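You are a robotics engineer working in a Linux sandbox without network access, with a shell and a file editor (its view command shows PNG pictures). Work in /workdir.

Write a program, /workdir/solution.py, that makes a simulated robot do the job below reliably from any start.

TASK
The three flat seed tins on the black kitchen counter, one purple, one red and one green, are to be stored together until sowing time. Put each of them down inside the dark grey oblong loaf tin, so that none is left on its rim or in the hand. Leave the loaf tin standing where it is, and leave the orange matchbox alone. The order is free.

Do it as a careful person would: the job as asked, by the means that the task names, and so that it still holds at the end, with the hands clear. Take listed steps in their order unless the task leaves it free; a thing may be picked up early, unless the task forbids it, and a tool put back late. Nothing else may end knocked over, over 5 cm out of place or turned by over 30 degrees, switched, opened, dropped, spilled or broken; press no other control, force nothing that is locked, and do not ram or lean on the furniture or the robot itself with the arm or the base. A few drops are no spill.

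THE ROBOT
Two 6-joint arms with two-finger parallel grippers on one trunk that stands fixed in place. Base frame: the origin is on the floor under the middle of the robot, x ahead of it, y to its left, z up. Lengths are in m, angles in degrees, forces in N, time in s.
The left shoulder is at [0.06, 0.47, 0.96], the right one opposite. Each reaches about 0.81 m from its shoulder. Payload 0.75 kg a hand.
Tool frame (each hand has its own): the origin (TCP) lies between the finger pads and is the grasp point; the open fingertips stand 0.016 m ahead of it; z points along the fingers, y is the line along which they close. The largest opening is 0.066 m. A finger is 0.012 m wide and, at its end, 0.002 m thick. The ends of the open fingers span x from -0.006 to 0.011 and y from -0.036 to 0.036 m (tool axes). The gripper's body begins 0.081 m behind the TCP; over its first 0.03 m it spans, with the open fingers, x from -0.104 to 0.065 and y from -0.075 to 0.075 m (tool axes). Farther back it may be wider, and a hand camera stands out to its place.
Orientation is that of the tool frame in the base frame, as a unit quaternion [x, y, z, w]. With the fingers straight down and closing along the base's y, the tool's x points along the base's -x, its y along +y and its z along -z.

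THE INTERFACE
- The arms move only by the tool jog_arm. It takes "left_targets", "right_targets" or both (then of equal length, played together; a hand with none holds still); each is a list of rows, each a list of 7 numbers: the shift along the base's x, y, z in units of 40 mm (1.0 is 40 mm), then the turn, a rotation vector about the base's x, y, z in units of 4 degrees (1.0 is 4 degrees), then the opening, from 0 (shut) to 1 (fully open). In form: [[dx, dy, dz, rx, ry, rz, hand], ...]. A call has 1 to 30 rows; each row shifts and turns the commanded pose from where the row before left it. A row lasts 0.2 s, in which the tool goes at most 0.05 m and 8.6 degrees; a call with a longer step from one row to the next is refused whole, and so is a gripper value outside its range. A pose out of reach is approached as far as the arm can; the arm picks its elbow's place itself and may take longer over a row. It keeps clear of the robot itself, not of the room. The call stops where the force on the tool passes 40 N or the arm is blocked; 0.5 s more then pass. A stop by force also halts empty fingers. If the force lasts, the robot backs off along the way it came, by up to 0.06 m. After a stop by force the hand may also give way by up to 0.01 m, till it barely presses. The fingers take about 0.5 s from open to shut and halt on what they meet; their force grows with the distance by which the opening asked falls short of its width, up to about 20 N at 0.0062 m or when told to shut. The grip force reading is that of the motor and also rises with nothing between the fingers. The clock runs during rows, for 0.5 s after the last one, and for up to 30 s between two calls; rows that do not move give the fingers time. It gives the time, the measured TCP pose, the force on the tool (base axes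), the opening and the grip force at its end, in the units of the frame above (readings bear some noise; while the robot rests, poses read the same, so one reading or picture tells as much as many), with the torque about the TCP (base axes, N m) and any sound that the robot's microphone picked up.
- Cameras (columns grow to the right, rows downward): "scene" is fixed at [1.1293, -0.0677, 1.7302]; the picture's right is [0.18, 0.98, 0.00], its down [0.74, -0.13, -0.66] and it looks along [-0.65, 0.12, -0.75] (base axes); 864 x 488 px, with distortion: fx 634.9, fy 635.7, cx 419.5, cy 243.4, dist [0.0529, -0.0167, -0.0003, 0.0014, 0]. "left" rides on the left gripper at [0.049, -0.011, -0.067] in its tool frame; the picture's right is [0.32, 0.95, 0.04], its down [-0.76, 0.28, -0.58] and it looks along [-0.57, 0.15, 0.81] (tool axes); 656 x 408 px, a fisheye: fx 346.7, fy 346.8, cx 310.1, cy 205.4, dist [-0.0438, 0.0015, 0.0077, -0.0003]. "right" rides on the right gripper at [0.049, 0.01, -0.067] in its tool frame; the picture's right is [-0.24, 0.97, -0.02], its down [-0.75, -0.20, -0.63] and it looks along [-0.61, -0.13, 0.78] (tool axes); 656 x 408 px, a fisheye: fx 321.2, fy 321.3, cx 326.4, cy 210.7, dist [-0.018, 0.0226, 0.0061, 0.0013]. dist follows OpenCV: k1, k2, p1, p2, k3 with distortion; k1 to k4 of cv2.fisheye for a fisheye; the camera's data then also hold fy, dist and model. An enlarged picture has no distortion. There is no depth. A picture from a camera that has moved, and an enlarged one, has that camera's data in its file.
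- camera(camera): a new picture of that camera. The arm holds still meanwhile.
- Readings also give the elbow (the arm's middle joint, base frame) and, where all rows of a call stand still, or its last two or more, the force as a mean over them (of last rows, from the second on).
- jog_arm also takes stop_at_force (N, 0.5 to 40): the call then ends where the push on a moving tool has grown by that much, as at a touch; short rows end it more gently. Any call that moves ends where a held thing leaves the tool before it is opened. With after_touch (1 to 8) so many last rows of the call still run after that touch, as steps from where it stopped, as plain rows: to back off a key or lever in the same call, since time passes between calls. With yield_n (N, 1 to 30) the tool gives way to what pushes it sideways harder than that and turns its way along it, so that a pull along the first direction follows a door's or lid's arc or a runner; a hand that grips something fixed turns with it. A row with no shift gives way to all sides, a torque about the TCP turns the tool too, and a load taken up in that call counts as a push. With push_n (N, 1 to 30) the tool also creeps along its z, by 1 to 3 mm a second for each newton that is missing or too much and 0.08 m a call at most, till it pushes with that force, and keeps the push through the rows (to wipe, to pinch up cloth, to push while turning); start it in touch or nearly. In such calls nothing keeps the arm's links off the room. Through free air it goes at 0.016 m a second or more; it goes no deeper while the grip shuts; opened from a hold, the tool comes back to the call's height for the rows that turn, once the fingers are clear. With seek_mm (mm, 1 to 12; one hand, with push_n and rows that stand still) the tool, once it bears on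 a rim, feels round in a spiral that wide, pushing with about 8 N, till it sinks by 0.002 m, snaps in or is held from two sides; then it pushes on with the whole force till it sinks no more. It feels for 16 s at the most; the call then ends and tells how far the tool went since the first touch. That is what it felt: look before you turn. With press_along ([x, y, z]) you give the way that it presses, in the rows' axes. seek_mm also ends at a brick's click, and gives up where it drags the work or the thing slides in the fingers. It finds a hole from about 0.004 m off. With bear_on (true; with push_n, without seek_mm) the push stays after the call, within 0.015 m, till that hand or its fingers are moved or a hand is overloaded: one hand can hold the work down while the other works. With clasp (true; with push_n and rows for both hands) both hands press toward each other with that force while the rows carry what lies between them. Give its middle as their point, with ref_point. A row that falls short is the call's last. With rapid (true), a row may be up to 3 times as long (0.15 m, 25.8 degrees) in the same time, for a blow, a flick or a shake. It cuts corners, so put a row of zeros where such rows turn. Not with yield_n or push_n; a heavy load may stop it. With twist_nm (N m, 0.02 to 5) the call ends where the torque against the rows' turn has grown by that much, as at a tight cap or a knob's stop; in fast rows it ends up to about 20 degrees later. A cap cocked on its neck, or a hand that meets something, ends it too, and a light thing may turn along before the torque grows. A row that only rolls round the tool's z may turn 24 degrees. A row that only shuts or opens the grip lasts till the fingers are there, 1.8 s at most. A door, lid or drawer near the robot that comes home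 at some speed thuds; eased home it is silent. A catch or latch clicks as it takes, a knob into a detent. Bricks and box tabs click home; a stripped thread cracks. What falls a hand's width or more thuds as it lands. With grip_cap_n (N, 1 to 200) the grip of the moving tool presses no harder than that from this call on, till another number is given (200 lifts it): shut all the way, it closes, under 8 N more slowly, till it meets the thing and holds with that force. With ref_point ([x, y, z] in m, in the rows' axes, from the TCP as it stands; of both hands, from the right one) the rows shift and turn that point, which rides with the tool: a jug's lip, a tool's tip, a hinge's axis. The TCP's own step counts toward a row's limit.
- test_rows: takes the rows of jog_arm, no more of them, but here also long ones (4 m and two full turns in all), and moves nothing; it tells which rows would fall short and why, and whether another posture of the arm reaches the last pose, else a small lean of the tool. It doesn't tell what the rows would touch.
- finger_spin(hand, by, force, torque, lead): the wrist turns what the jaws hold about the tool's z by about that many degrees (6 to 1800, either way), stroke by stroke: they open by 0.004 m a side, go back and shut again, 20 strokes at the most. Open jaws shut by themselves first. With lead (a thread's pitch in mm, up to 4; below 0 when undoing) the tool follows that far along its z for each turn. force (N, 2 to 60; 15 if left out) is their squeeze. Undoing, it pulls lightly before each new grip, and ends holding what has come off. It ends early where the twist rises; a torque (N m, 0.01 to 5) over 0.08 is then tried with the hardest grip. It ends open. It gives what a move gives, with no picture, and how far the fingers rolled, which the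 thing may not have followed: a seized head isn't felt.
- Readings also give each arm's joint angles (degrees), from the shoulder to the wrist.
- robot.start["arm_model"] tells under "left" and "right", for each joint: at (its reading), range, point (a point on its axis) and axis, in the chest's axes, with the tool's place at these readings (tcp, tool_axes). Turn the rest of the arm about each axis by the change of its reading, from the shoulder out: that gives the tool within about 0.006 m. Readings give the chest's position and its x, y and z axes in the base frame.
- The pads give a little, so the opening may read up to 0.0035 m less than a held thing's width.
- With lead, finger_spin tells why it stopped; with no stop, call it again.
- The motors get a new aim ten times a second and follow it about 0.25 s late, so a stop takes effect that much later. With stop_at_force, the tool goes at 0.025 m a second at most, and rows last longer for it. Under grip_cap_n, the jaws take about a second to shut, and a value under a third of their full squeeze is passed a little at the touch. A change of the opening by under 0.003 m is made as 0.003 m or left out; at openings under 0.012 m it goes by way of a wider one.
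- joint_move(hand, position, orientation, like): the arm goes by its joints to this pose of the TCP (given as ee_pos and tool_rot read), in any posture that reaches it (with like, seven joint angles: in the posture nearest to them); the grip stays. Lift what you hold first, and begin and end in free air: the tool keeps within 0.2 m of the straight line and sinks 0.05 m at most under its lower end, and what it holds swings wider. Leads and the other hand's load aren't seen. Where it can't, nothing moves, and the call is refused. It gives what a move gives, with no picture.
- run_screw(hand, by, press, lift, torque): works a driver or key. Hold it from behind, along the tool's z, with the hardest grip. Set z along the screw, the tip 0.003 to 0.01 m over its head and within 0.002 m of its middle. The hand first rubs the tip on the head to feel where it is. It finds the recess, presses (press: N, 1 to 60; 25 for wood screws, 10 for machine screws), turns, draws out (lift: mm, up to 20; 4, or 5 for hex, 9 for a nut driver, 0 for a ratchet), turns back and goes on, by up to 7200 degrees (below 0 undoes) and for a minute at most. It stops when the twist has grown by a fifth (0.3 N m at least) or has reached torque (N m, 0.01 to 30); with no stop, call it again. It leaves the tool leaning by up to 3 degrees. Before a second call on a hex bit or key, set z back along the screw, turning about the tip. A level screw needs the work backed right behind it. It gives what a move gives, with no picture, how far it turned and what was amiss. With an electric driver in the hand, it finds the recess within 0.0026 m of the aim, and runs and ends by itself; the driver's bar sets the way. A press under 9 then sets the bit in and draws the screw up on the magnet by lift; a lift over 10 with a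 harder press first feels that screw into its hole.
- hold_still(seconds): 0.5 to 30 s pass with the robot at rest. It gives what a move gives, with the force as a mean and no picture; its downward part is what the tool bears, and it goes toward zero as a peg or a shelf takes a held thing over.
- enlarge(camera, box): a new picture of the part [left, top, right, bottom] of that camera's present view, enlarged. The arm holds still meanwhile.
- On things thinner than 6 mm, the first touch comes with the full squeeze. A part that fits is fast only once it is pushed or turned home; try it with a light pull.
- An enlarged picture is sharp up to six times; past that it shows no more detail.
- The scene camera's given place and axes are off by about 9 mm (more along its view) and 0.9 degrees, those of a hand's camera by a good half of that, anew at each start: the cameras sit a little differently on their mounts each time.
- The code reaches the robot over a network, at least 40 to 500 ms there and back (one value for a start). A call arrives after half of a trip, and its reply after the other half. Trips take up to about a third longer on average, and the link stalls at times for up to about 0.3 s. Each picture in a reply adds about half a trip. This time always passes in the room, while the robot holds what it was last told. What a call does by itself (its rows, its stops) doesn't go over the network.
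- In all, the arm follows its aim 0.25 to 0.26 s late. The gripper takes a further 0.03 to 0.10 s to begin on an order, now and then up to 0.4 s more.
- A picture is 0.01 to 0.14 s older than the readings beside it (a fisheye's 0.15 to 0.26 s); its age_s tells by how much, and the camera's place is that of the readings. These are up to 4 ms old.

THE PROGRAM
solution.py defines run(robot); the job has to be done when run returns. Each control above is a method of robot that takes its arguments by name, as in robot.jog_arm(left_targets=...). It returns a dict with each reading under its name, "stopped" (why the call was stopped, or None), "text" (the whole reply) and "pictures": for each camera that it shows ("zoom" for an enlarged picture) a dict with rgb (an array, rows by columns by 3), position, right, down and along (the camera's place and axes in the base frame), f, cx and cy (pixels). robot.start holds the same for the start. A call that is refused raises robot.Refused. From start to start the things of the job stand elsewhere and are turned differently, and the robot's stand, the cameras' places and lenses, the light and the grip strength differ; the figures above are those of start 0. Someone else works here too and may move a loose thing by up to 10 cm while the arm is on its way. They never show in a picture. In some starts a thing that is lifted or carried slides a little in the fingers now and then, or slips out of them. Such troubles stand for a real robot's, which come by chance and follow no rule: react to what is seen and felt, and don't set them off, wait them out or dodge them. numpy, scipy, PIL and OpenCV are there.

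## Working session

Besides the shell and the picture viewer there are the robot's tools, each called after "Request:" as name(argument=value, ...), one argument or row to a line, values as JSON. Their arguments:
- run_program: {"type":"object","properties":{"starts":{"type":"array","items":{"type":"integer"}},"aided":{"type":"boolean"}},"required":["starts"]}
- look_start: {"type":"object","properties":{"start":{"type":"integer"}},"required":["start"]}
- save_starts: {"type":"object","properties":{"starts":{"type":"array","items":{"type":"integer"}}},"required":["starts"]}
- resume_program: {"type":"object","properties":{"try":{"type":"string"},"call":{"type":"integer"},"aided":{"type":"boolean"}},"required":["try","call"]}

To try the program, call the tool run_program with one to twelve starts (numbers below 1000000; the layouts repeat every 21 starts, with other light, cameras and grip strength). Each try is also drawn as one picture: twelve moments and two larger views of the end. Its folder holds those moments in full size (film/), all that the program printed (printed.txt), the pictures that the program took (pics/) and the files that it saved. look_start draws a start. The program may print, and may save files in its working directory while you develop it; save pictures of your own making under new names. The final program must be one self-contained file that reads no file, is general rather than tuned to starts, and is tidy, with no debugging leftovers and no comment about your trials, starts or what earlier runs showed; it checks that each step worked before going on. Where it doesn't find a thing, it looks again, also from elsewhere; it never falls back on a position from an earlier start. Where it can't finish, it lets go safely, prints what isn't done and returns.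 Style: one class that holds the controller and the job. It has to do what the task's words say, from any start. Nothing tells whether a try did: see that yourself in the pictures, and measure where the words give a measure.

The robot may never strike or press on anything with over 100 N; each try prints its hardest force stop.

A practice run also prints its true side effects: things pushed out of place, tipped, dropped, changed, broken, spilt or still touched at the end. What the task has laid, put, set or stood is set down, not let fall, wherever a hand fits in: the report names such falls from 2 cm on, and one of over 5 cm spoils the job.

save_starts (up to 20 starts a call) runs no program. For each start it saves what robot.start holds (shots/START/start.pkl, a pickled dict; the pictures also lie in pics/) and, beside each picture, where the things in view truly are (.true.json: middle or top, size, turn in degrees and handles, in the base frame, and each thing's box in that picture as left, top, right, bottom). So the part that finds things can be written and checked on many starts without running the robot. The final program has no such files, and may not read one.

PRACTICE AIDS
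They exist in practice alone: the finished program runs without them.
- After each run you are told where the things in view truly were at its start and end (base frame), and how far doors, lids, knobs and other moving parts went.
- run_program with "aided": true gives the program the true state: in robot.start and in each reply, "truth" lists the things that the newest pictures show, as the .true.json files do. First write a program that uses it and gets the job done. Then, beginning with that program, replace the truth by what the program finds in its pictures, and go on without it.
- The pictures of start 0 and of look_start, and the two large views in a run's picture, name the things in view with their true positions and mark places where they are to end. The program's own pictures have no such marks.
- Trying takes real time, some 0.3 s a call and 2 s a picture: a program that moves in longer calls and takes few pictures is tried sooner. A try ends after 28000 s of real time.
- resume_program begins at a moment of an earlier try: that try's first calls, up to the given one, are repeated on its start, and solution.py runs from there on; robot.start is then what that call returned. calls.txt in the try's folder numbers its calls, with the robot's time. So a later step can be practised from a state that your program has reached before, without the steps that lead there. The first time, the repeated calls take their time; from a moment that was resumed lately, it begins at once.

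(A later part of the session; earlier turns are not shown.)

```bash
cd /workdir && cat build.sh && wc -l src/*.py && cat src/p1_geometry.py src/p2_vision.py
```

```text
#!/bin/sh
cd /workdir
if [ "$1" = final ]; then cat src/p*.py > solution.py; else cat src/p*.py dev/shim.py > solution.py; fi
python3 -m py_compile solution.py
  302 src/p1_geometry.py
  210 src/p2_vision.py
  330 src/p3_belief.py
  113 src/p4_motion.py
  209 src/p5_plan.py
  225 src/p6_job.py
 1389 total
"""Put the purple, red and green seed tins down inside the loaf tin.

The arms' readings and the cameras' given places are too rough for fingers that
open only a few millimetres wider than a tin. So one Gaussian belief holds their
errors together with the places and sizes of the things, and every picture refines
it. Grips and set-downs are searched over a height map of that belief.
Lengths are in m and angles in radians; poses are 4 x 4 matrices, and most functions
also take whole stacks of them.
"""
from itertools import product
from types import SimpleNamespace

import cv2
import numpy as np
from numpy.linalg import inv, norm
from scipy import ndimage
from scipy.spatial.transform import Rotation

MM, DEG = 0.001, np.pi / 180
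UP = np.array([0.0, 0.0, 1.0])
RANDOM = np.random.default_rng(0)

# The arms. Joints: waist, upper arm from the vertical, elbow bend, three at the wrist.
HANDS = ("left", "right")
OTHER = dict(zip(HANDS, HANDS[::-1]))
SHOULDER = {"left": np.array([0.06, 0.47, 0.96]), "right": np.array([0.06, -0.47, 0.96])}
UPPER_ARM, FOREARM, WRIST_TO_TCP = 0.30585, 0.3, 0.19974
EASY_REACH, FULL_REACH = 0.572, 0.601   # from the shoulder to the wrist
STRETCHED = 33 * DEG                    # the elbow's bend
FLOOR_REACH = 0.705                     # to a loaf tin whose floor the hand still gets down to
PARKED = np.array([0.24, 0.0, 0.2])
JOINT_STOPS = np.array([[-170, -90, 10, -173, 4, -173], [170, 80.5, 163, 173, 125, 173]]) * DEG
JOINT_COMFORT = np.array([[-120, -60, 18, -110, 18, -160], [120, 77, 150, 110, 119, 160]]) * DEG
JOINT_MIDDLE = np.array([0.0, 0.6, 0.7, 0.0, 1.6, 0.0])
JOINT_FRICTION = np.array([0.16, 1.05, 0.45, 0.2, 0.17, 0.18]) * DEG

# The gripper. A finger's sections: z, least x, most x, inner y, outer y (beyond half the gap).
FULL_GAP, PUSHING_GAP = 0.066, 0.004
FINGER = np.array([[16, 0.24, 10.15, -0.37, 1.48], [-30, -15.97, 19.2, 4.1, 21.65],
                   [-35, -19, 27, 4.5, 26], [-46, -26, 33, 6, 27], [-68, -26, 33, 7, 27]]) * MM
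PINCH = np.array([5.0, 0.0, 10.0]) * MM
PITCHES = np.array([-38, -28, -15, 0, 15, 28, 40]) * DEG

# The things. Hues: middle and tolerance in degrees; the band is the brown one on the purple tin.
TINS = ("purple", "red", "green")
HUES = {"purple": (263, 32), "red": (-2, 17), "green": (138, 36), "orange": (29, 14), "band": (348, 62)}
TIN_EDGE = 5.5 * MM
FRICTION_RADIUS, SIDEWAYS_DRAG = 46 * MM, 0.4   # how a pushed tin resists turning and follows a slanting push
RIM_HALF, RIM_CORNER, WALL_INSET, LOAF_FLOOR = 4 * MM, 13.5 * MM, 18 * MM, 4.3 * MM

# How a tin may lie: its rise above the counter and its turns about x and y, and how sure its pose then is.
FLAT = {"ways": [(0, 0, 0)], "deviation": [0.1, 0.1, 0.1 * MM, 1, 0.1 * DEG, 0.1 * DEG]}
ANYHOW = {"ways": [(0.02, 0.2, 0.15), (0.02, -0.2, -0.15), (0.02, 0, 1.5), (0.03, 1.5, 0)],
          "deviation": [0.1, 0.1, 0.025, 1, 0.3, 0.3]}

# What may have become of a tin between two pictures: how far it may have shifted and turned,
# and how readily that is believed.
MM_AND_DEG = np.repeat([MM, DEG], 3)
AT_REST = {"drift": [0.2, 0.2, 0, 0.3, 0, 0] * MM_AND_DEG, "weight": 1.0}
NUDGED = {"drift": [6, 6, 4, 8, 8, 8] * MM_AND_DEG, "weight": 0.7}
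SLID = {"drift": [7, 1, 7, 4, 20, 4] * MM_AND_DEG, "weight": 0.8}

# The job: attempts for each thing, the cost of a plan that is not worth trying, and where
# to look for what is missing (in the loaf tin's frame).
MOST_ATTEMPTS, HOPELESS = 15, 300
LOOKOUTS = np.array([[0, -5, 0], [0, 5, 0], [14, -8, 0], [14, 8, 0], [-14, -8, 0], [-14, 8, 0],
                     [0, -20, 0], [0, 20, 0]]) / 100

# What is estimated, each with its mean and standard deviation before anything is seen.
# A size is given as width, length over width, height; a tin's pose as x, y, z and
# turns about z, x and y in the frame of whatever holds it.
UNKNOWNS = {
    "scene": (np.zeros(6), [10 * MM] * 3 + [0.7 * DEG] * 3),
    "counter": ([0.91], [12 * MM]),
    "tin size": ([0.055, 1.364, 0.018], [3 * MM, 0.015, 0.8 * MM]),
    "loaf size": ([0.13, 1.923, 0.07], [7 * MM, 0.015, 3 * MM]),
    "loaf": ([0.5, 0.0, 0.0], [0.3, 0.3, 1.0]),
    **{name: (np.zeros(6), np.ones(6)) for name in TINS},
    **{(hand, part): prior for hand in HANDS for part, prior in {
        "zeros": (np.zeros(6), np.array([1.5, 1.0, 1.0, 3.5, 2.5, 4.0]) * DEG),
        "gains": (np.full(6, -0.008), np.full(6, 0.012)),
        "base": (np.zeros(3), np.full(3, 7 * MM)),
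        "tool": (np.array([-1.3, 0.0, -1.5]) * MM, np.full(3, 2 * MM)),
        "play": (np.zeros(6), np.array([1.2 * MM] * 3 + [0.35 * DEG] * 3)),
        "mount": (np.zeros(6), [4.5 * MM] * 3 + [0.35 * DEG] * 3)}.items()},
}
SLOT = {name: slice(end - len(mean), end) for (name, (mean, _)), end in
        zip(UNKNOWNS.items(), np.cumsum([len(mean) for mean, _ in UNKNOWNS.values()]))}
NO_FIT = SimpleNamespace(support=0.0)


# ---------------------------------------------------------------- geometry

def unit(vectors):
    return vectors / np.maximum(norm(vectors, axis=-1, keepdims=True), 1e-12)


def shift(by):
    result = np.tile(np.eye(4), np.shape(by)[:-1] + (1, 1))
    result[..., :3, 3] = by
    return result


def turn(axis, angle):
    """The pose that turns about the axis "x", "y" or "z"."""
    i, j = {"x": (1, 2), "y": (2, 0), "z": (0, 1)}[axis]
    result = np.tile(np.eye(4), np.shape(angle) + (1, 1))
    result[..., i, i] = result[..., j, j] = np.cos(angle)
    result[..., j, i], result[..., i, j] = np.sin(angle), -np.sin(angle)
    return result


def make_pose(axes, place):
    result = shift(np.broadcast_to(place, axes.shape[:-1]))
    result[..., :3, :3] = axes
    return result


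def nudge(six):
    """The pose of a shift and a rotation vector."""
    return make_pose(Rotation.from_rotvec(six[..., 3:]).as_matrix(), six[..., :3])


def origin(pose):
    return pose[..., :3, 3]


def transform(pose, points):
    return points @ pose[..., :3, :3].swapaxes(-1, -2) + pose[..., None, :3, 3]


def turn_between(first, second):
    return Rotation.from_matrix(second[:3, :3] @ first[:3, :3].T).as_rotvec()


def lattice(low, high, counts):
    return np.stack(np.meshgrid(*map(np.linspace, low, high, counts)), -1).reshape(-1, 3)


def outside_rim(points, size):
    """How far points (in the loaf tin's frame) lie outside the middle line of its rim."""
    beyond = abs(points[..., :2]) - (size[:2] / 2 - RIM_HALF - RIM_CORNER)
    return norm(np.maximum(beyond, 0), axis=-1) + np.minimum(beyond.max(-1), 0) - RIM_CORNER


def rim_line(size):
    """Points all round the middle line of the rim, in the loaf tin's frame."""
    quarter = ([(1, t, 1, 0) for t in np.linspace(0.04, 0.96, 13)]
               + [(1, 1, np.cos(a), np.sin(a)) for a in np.array([15, 45, 75]) * DEG]
               + [(t, 1, 0, 1) for t in np.linspace(0.92, 0.08, 7)])
    half = np.r_[quarter, np.array(quarter[::-1]) * [-1, 1, -1, 1]]
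    ring = np.r_[half, -half]
    flat = ring[:, :2] * (size[..., None, :2] / 2 - RIM_HALF - RIM_CORNER) + ring[:, 2:] * RIM_CORNER
    return np.concatenate([flat, np.zeros_like(flat[..., :1]) + size[..., None, 2:]], -1)


def miss_angles(eye, rays, size):
    """By what angle rays from the pose eye (in a tin's frame) miss the tin; negative if they hit."""
    edges = np.array([[1, 0, 0], [0, 1, 0], [0, 0, 1], [1, 1, 0], [1, -1, 0],
                      [1, 0, 1], [1, 0, -1], [0, 1, 1], [0, 1, -1]], float)
    normals = unit(np.cross((rays @ eye[..., :3, :3].swapaxes(-1, -2))[..., None, :], edges))
    reach = abs(normals) @ (size / 2 - TIN_EDGE)[..., None, :, None]
    miss = (abs(normals @ origin(eye)[..., None, :, None]) - reach).max((-1, -2)) - TIN_EDGE
    return miss / norm(origin(eye), axis=-1, keepdims=True)


def box_top(pose, size, ground):
    """The height of a box's upper side over the points ground (z = 0); 0 beside it."""
    local, upward = transform(inv(pose), ground), pose[2, :3] + 1e-9
    middle, half = -local / upward, size / 2 / abs(upward)
    top, bottom = (middle + half).min(-1), (middle - half).max(-1)
    return np.where(top > bottom, top, 0)


def finger_corners(gap):
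    """The corners of the fingers' sections in the tool frame, by finger, section and corner."""
    one = np.stack([FINGER[:, [x, y, 0]] for x, y in ((2, 4), (2, 3), (1, 3), (1, 4))], 1)
    one = one + [0, gap / 2, 0]
    return np.stack([one, one * [1, -1, 1]])


def gripper_points(gap, lens):
    """Points that cover the fingers, their rail, the housing, the bracket and the camera at lens."""
    corners = finger_corners(gap)
    parts = [np.linspace(corners[:, k], corners[:, k + 1], count, endpoint=False).reshape(-1, 3)
             for k, count in enumerate((11, 1, 2, 4))]
    parts.append(lattice([-20, -75, -68], [30, 75, -68], (2, 13, 1)) * MM)
    parts.append(lattice([-26, -75, -96], [33, 75, -81], (2, 13, 2)) * MM)
    parts.append(lattice([-12, -75, -96], [19, 75, -68], (3, 2, 2)) * MM)
    parts.append(lattice([-28, -36, -125], [33, 36, -110], (2, 5, 2)) * MM)
    parts.append(lattice([-104, -24, -86], [-80, 24, -86], (3, 4, 1)) * MM)
    parts.append(lattice([-104, -24, -110], [-40, 24, -110], (6, 2, 1)) * MM)
    parts.append(lattice([-6, -12, -12], [18, 12, 4], (2, 3, 2)) * MM + lens)
    return np.concatenate(parts)


def tin_points(size):
    half = size / 2 - [1 * MM, 1 * MM, 0]
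    return lattice(-half, half, (4, 6, 2))


def tin_surface(size):
    """Points on a tin's rounded edges, enough to draw its outline."""
    core = lattice(TIN_EDGE - size / 2, size / 2 - TIN_EDGE, (4, 5, 2))
    return (core[:, None] + TIN_EDGE * unit(lattice([-1] * 3, [1] * 3, (3, 3, 3)))).reshape(-1, 3)


def forward(hand, joints):
    """The tool's pose at these joint angles."""
    waist, shoulder, elbow, roll, bend, spin = np.moveaxis(joints, -1, 0)
    return (shift(SHOULDER[hand]) @ turn("z", waist) @ turn("y", shoulder) @ shift(UPPER_ARM * UP)
            @ turn("y", elbow) @ shift(FOREARM * UP)
            @ turn("z", roll) @ turn("y", bend) @ turn("z", spin) @ shift(WRIST_TO_TCP * UP))


def inverse(hand, tool):
    """The joint angles for a tool pose; the elbow's bend is negative beyond reach."""
    x, y, z = np.moveaxis(origin(tool) - WRIST_TO_TCP * tool[..., :3, 2] - SHOULDER[hand], -1, 0)
    cosine = (x * x + y * y + z * z - UPPER_ARM ** 2 - FOREARM ** 2) / (2 * UPPER_ARM * FOREARM)
    waist, elbow = np.arctan2(y, x), np.arccos(np.clip(cosine, -1, 1))
    shoulder = (np.arctan2(np.hypot(x, y), z)
                - np.arctan2(FOREARM * np.sin(elbow), UPPER_ARM + FOREARM * np.cos(elbow)))
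    wrist = turn("y", -shoulder - elbow) @ turn("z", -waist) @ tool
    return np.stack([waist, shoulder, elbow - 2 * np.maximum(cosine - 1, 0),
                     np.arctan2(wrist[..., 1, 2], wrist[..., 0, 2]),
                     np.arccos(np.clip(wrist[..., 2, 2], -1, 1)),
                     np.arctan2(wrist[..., 2, 1], -wrist[..., 2, 0])], -1)


def lean_to_reach(hand, tool, reach):
    """The pose leant about its TCP just so far that the wrist is within reach of the shoulder."""
    out, along = origin(tool) - SHOULDER[hand], tool[..., :3, 2]
    far = norm(out, axis=-1, keepdims=True)
    allowed = (far ** 2 + WRIST_TO_TCP ** 2 - reach ** 2) / (2 * far * WRIST_TO_TCP)
    present = (along * out).sum(-1, keepdims=True) / far
    excess = np.maximum(np.arccos(np.clip(present, -1, 1)) - np.arccos(np.clip(allowed, -1, 1)), 0)
    lean = Rotation.from_rotvec(unit(np.cross(along, out)) * excess).as_matrix()
    return make_pose(lean @ tool[..., :3, :3], origin(tool))


def sag(joints):
    """How far the commands have to lead the joints to bear the arm's weight."""
    upper, fore = np.sin(joints[1]), np.sin(joints[1] + joints[2])
    return np.array([0, -1.3 * upper - 0.6 * fore, -0.45, 0, 0, 0]) * DEG


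# ---------------------------------------------------------------- searching and estimating

def search(cost, low, high, count=4000):
    """The cheapest row of numbers between low and high, and its cost, by breeding random rows."""
    low, high = np.array(low, float), np.array(high, float)
    pool = RANDOM.uniform(low, high, (count, len(low)))
    costs = cost(pool)
    for generation, parents in enumerate((80, 60, 40, 25, 15, 10, 5, 3)):
        best = np.argsort(costs)[:parents]
        young = pool[RANDOM.choice(best, count // 4)]
        young = np.clip(RANDOM.normal(young, (high - low) * 0.08 * 0.64 ** generation), low, high)
        pool, costs = np.r_[pool[best], young], np.r_[costs[best], cost(young)]
    return pool[costs.argmin()], costs.min()


def best_of(fits):
    return max([NO_FIT, *fits], key=lambda fit: fit.support)


def restarted(belief, name, mean, deviation):
    """The belief with one unknown begun anew."""
    result, slot = SimpleNamespace(mean=belief.mean.copy(), cov=belief.cov.copy()), SLOT[name]
    result.mean[slot], result.cov[slot], result.cov[:, slot] = mean, 0, 0
    result.cov[slot, slot] = np.diag(np.square(deviation))
    return result


def loosened(belief, name, deviation, keep=1.0):
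    """The belief after one unknown has faded to the share keep and drifted by chance."""
    scale, slot = np.ones(len(belief.mean)), SLOT[name]
    scale[slot] = keep
    result = SimpleNamespace(mean=belief.mean * scale, cov=belief.cov * np.outer(scale, scale))
    result.cov[slot, slot] += np.diag(np.square(deviation))
    return result


def updated(belief, residuals):
    """The belief after a measurement with outliers, with what is left of the residuals (misses)
    and how unlikely the change was (surprise). residuals(states) are in standard deviations."""
    root, count = np.linalg.cholesky(belief.cov), len(belief.mean)
    change, probes, scale = np.zeros(count), np.r_[np.zeros((1, count)), 1e-4 * root.T], None
    for _ in range(25):
        values = residuals(belief.mean + root @ change + probes)
        misses, slopes = values[0], (values[1:] - values[0]) / 1e-4
        scale = max(0.5, np.percentile(abs(misses), 80) if scale is None else 0.55 * scale)
        weighted = slopes / (1 + (misses / scale) ** 2) / max(1.0, scale) ** 2
        information = np.eye(count) + weighted @ slopes.T
        step = np.linalg.solve(information, -change - weighted @ misses)
        change += step
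        if scale == 0.5 and step @ information @ step < 0.02:
            break
    mean, cov = belief.mean + root @ change, root @ np.linalg.solve(information, root.T)
    return SimpleNamespace(mean=mean, cov=(cov + cov.T) / 2, misses=residuals(mean),
                           surprise=change @ change)


# ---------------------------------------------------------------- pictures

def given_pose(picture):
    return make_pose(np.c_[picture["right"], picture["down"], picture["along"]], picture["position"])


def project(picture, points):
    """The pixels of points in the camera's frame."""
    x, y, z = np.moveaxis(points, -1, 0)
    k = picture.get("dist")
    if picture.get("model") == "fisheye":
        radius = np.maximum(np.hypot(x, y), 1e-9)
        angle = np.minimum(np.arctan2(radius, z), 1.6)
        scale = angle * np.polyval([*k[::-1], 1], angle ** 2) / radius
        x, y = x * scale, y * scale
    else:
        x, y = x / np.maximum(z, 1e-3), y / np.maximum(z, 1e-3)
        if k is not None:
            r2 = np.minimum(x * x + y * y, 1.5)
            scale = np.polyval([k[4], k[1], k[0], 1], r2)
            x, y = (x * scale + 2 * k[2] * x * y + k[3] * (r2 + 2 * x * x),
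                    y * scale + 2 * k[3] * x * y + k[2] * (r2 + 2 * y * y))
    return np.stack([picture["f"] * x + picture["cx"],
                     picture.get("fy", picture["f"]) * y + picture["cy"]], -1)


def rays_of(picture, pixels):
    """The unit rays of pixels in the camera's frame."""
    flat = (pixels - [picture["cx"], picture["cy"]]) / picture["f"]
    for _ in range(8):
        radius = norm(flat, axis=1, keepdims=True)
        if picture.get("model") == "fisheye":
            rays = np.c_[flat * np.sinc(radius / np.pi), np.cos(radius)]
        else:
            rays = np.c_[flat, np.ones(len(flat))]
        flat = flat + (pixels - project(picture, rays)) / picture["f"]
    return unit(rays)


def on_level(eye, rays, height):
    """Where rays from the pose eye meet a level plane."""
    rays = rays @ eye[:3, :3].T
    return origin(eye) + rays * (height - eye[2, 3]) / np.minimum(rays[:, 2:], -0.02)


def sample(image, pixels):
    pixels = np.clip(pixels, -9, 9999).astype(np.float32)
    values = cv2.remap(image, pixels.reshape(-1, pixels.shape[-2], 2), None, cv2.INTER_LINEAR,
                       borderMode=cv2.BORDER_REPLICATE)
    return values.reshape(pixels.shape[:-1] + image.shape[2:])


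def hull_of(pixels):
    return cv2.convexHull(np.clip(pixels.reshape(-1, 2), -9999, 9999).astype(np.float32))[:, 0].astype(float)


def paint_hull(image, pixels, value=1):
    cv2.fillConvexPoly(image, np.round(hull_of(pixels)).astype(np.int32), value)


def white_balanced(picture):
    rgb = picture["rgb"].astype(np.float32) / 255
    some = rgb[::4, ::4].reshape(-1, 3)
    top = some.max(1)
    grey = some[(top > 0.06) & (top < 0.9) & (np.ptp(some, axis=1) < 0.3 * top)]
    cast = np.median(grey / grey.mean(1, keepdims=True), 0) if len(grey) else 1
    return cv2.GaussianBlur(rgb / cast, (0, 0), 0.8)


def cleaned(mask, closing):
    mask = cv2.morphologyEx(mask.astype(np.uint8), cv2.MORPH_OPEN, np.ones((2, 2)))
    return cv2.morphologyEx(mask, cv2.MORPH_CLOSE, np.ones((closing, closing)))


def colour_patches(rgb, colour):
    """How much of a colour each pixel has, and the convex hulls of its patches with their stripes."""
    hue, saturation, value = cv2.split(cv2.cvtColor(rgb, cv2.COLOR_RGB2HSV))

    def within(name, more=0):
        return abs((hue - HUES[name][0] + 180) % 360 - 180) < HUES[name][1] + more

    akin = within(colour, 8)
    if colour == "purple":
        akin |= within("band") & ~(within("red", -4) & (saturation > 0.42))
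    tint, paleness = saturation * value * akin, (1 - saturation) * value
    core = cleaned(within(colour) & (saturation > 0.17) & (tint > 0.065), 5)
    count, labels, boxes, _ = cv2.connectedComponentsWithStats(core)
    hulls, taken = [], np.zeros(core.shape, np.uint8)
    for label in sorted(range(1, count), key=lambda k: -boxes[k, 4]):
        left, top, width, height, area = boxes[label]
        if area < 100:
            break
        size = np.sqrt(area)
        pad = int(0.3 * size) + 3
        part = slice(max(top - pad, 0), top + height + pad), slice(max(left - pad, 0), left + width + pad)
        patch, pale = labels[part] == label, paleness[part]
        level = np.percentile(tint[part][patch], 70)
        away = cv2.distanceTransform((~patch).astype(np.uint8), cv2.DIST_L2, 3) / size
        around = (away > 0.15) & (away < 0.3)
        if level < 0.085 or not around.any() or taken[part][patch].mean() > 0.5:
            continue
        faintest = max(0.045, (0.33 if colour == "red" else 0.22) * level)
        whole = (away < 0.25) & (tint[part] > faintest) & (saturation[part] > 0.17)
        if colour == "red":
            warmth = (hue[part] + 180) % 360
            whole &= warmth < np.percentile(warmth[patch], 70) + 8
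        white = np.percentile(pale[away < 0.1], 99.5)
        dull = max(np.percentile(pale[around], 70), np.median(pale[patch]))
        if colour != "purple" and white > dull + 0.15:
            whole |= (pale > (white + dull) / 2) & (away < 0.13)
        pieces = cv2.connectedComponents(cleaned(whole, 2 * int(0.05 * size) + 3))[1]
        votes = np.bincount(pieces[patch & (pieces > 0)], minlength=1)
        if votes.any():
            hulls.append(hull_of(np.argwhere(pieces == votes.argmax())[:, ::-1] + [part[1].start, part[0].start]))
            paint_hull(taken, hulls[-1])
    return tint, hulls


def sharp_outline(rgb, tint, hull, spacing):
    """Points round a hull, each moved onto the outermost edge near it that has the tint behind it."""
    ring = np.r_[hull, hull[:1]]
    arc = np.r_[0, np.cumsum(norm(np.diff(ring, axis=0), axis=1))]
    at = np.linspace(0, arc[-1], int(np.clip(arc[-1] / spacing, 8, 90)), endpoint=False)
    pixels = np.c_[np.interp(at, arc, ring[:, 0]), np.interp(at, arc, ring[:, 1])]
    along = unit(np.roll(pixels, -1, 0) - np.roll(pixels, 1, 0))
    outward = along[:, ::-1] * [1, -1]
    reach = 3.5 + 0.5 * spacing
    steps = np.arange(-reach, reach, 0.25)
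    lines = np.stack([(pixels + k * along)[:, None] + steps[:, None] * outward[:, None] for k in range(-2, 3)])
    change = ndimage.gaussian_filter1d(sample(rgb, lines).mean(0), 2, axis=1, order=1) * 4
    fading = ndimage.gaussian_filter1d(sample(tint, lines).mean(0), 2, axis=1, order=1) * -4
    contrast = 0.5 * norm(change, axis=2)
    edge = fading + np.where(change.sum(2) < 0, contrast, np.minimum(contrast, 1.5 * fading))
    behind = sample(tint, pixels[:, None] - np.linspace(0, 3 * spacing, 12)[:, None] * outward[:, None]).max(1)
    peaks = (edge > np.roll(edge, 1, 1)) & (edge >= np.roll(edge, -1, 1)) & (behind[:, None] > 0.05)
    peaks &= edge > np.maximum(0.3 * edge.max(1, keepdims=True), 0.04 * np.percentile(behind, 70))
    peaks[:, :2] = peaks[:, -2:] = False
    return (pixels + steps[::-1][peaks[:, ::-1].argmax(1), None] * outward)[peaks.any(1)]


def edge_field(picture):
    """Each pixel's edge as a vector at twice the gradient's angle, of a length below 1."""
    smooth = cv2.GaussianBlur(picture["rgb"].astype(np.float32), (0, 0), 1.2)
    gx, gy = cv2.Sobel(smooth, -1, 1, 0, scale=1 / 8), cv2.Sobel(smooth, -1, 0, 1, scale=1 / 8)
    steep = np.sqrt((gx * gx + gy * gy).mean(2))
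    field = np.stack([(gx * gx - gy * gy).mean(2), (2 * gx * gy).mean(2)], 2)
    return field / (steep * (steep + 3) + 1e-6)[..., None]


def edge_strength(field, pixels, normals):
    x, y = np.moveaxis(normals, -1, 0)
    return (sample(field, pixels) * np.stack([x * x - y * y, 2 * x * y], -1)).sum(-1)


def finger_edges(gap):
    """Points on those edges of the fingers that the hand's camera sees, and their directions."""
    points, directions = [], []
    for tip, root in finger_corners(gap)[:, :2]:
        for a, b, count in ((tip[0], root[0], 14), (tip[1], root[1], 14), (tip[2], root[2], 14),
                            (tip[1], tip[2], 6)):
            points.append(a + np.linspace(0.1, 0.85, count)[:, None] * (b - a))
            directions.append(np.tile(unit(b - a), (count, 1)))
    return np.concatenate(points), np.concatenate(directions)


def find_rim(view, eye, height, size):
    """The place (x, y, turn) of the brightest oblong ring on a level plane."""
    cell, half = 2.5 * MM, 280
    middle = np.array([0.5, 0.0, height])
    ground = lattice([-half * cell] * 2 + [0], [half * cell] * 2 + [0], (2 * half + 1,) * 2 + (1,))
    ground = ground.reshape(2 * half + 1, -1, 3) + middle
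    plan = sample(view.shade, project(view.picture, transform(inv(eye), ground)))
    plan = cv2.GaussianBlur(plan, (0, 0), 0.7)
    in_front = (abs(ground[..., 0] - 0.55) < 0.3).astype(np.float32)
    best, best_score = None, -np.inf
    for angle in np.arange(0, 180, 2.5):
        warp = cv2.getRotationMatrix2D((half, half), angle, 1)
        turned = cv2.warpAffine(plan, warp, plan.shape, borderMode=cv2.BORDER_REPLICATE)
        lines = []
        for axis, length in ((1, size[1]), (0, size[0])):
            rises = [np.tanh((turned - np.roll(turned, k, axis)) / 0.15) for k in (-3, 3)]
            ridge = 0.5 * np.minimum(*rises) + 0.25 * sum(rises)
            lines.append(ndimage.uniform_filter1d(ridge, int(0.75 * length / cell) | 1, 1 - axis))
        allowed = cv2.warpAffine(in_front, warp, plan.shape)
        for scale in np.arange(0.88, 1.13, 0.03):
            cells = np.round((scale * size[:2] / 2 - RIM_HALF) / cell).astype(int)
            sides = [np.roll(lines[k], way * cells[k], 1 - k) for k in (0, 1) for way in (-1, 1)]
            score = (sum(sides) / 8 + np.minimum.reduce(sides) / 2) * allowed
            _, top, _, spot = cv2.minMaxLoc(score)
            if top > best_score:
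                place = transform(turn("z", angle * DEG), np.r_[np.subtract(spot, half) * cell, 0][None])[0]
                best, best_score = np.r_[(place + middle)[:2], angle * DEG], top
    return best


def ridge_profiles(view, points, along, across, steps):
    """How much it looks like the rim's bright flange at each step across from each point (camera frame)."""
    shade = np.mean([sample(view.shade, project(
        view.picture, (points + k * MM * along)[:, None] + steps[:, None] * across[:, None]))
        for k in range(-3, 4)], 0)
    step = steps[1] - steps[0]
    slope = ndimage.gaussian_filter1d(shade, 0.6 * MM / step, axis=1, order=1) * MM / step
    slope /= abs(slope) + 0.04
    cells = int(0.95 * RIM_HALF / step)
    rise, drop = np.roll(slope, cells, 1), -np.roll(slope, -cells, 1)
    ridge = (np.maximum(rise, -0.3 * rise) + np.maximum(drop, -0.3 * drop)) / 2
    ridge[:, :cells] = ridge[:, -cells:] = 0
    return ridge
```

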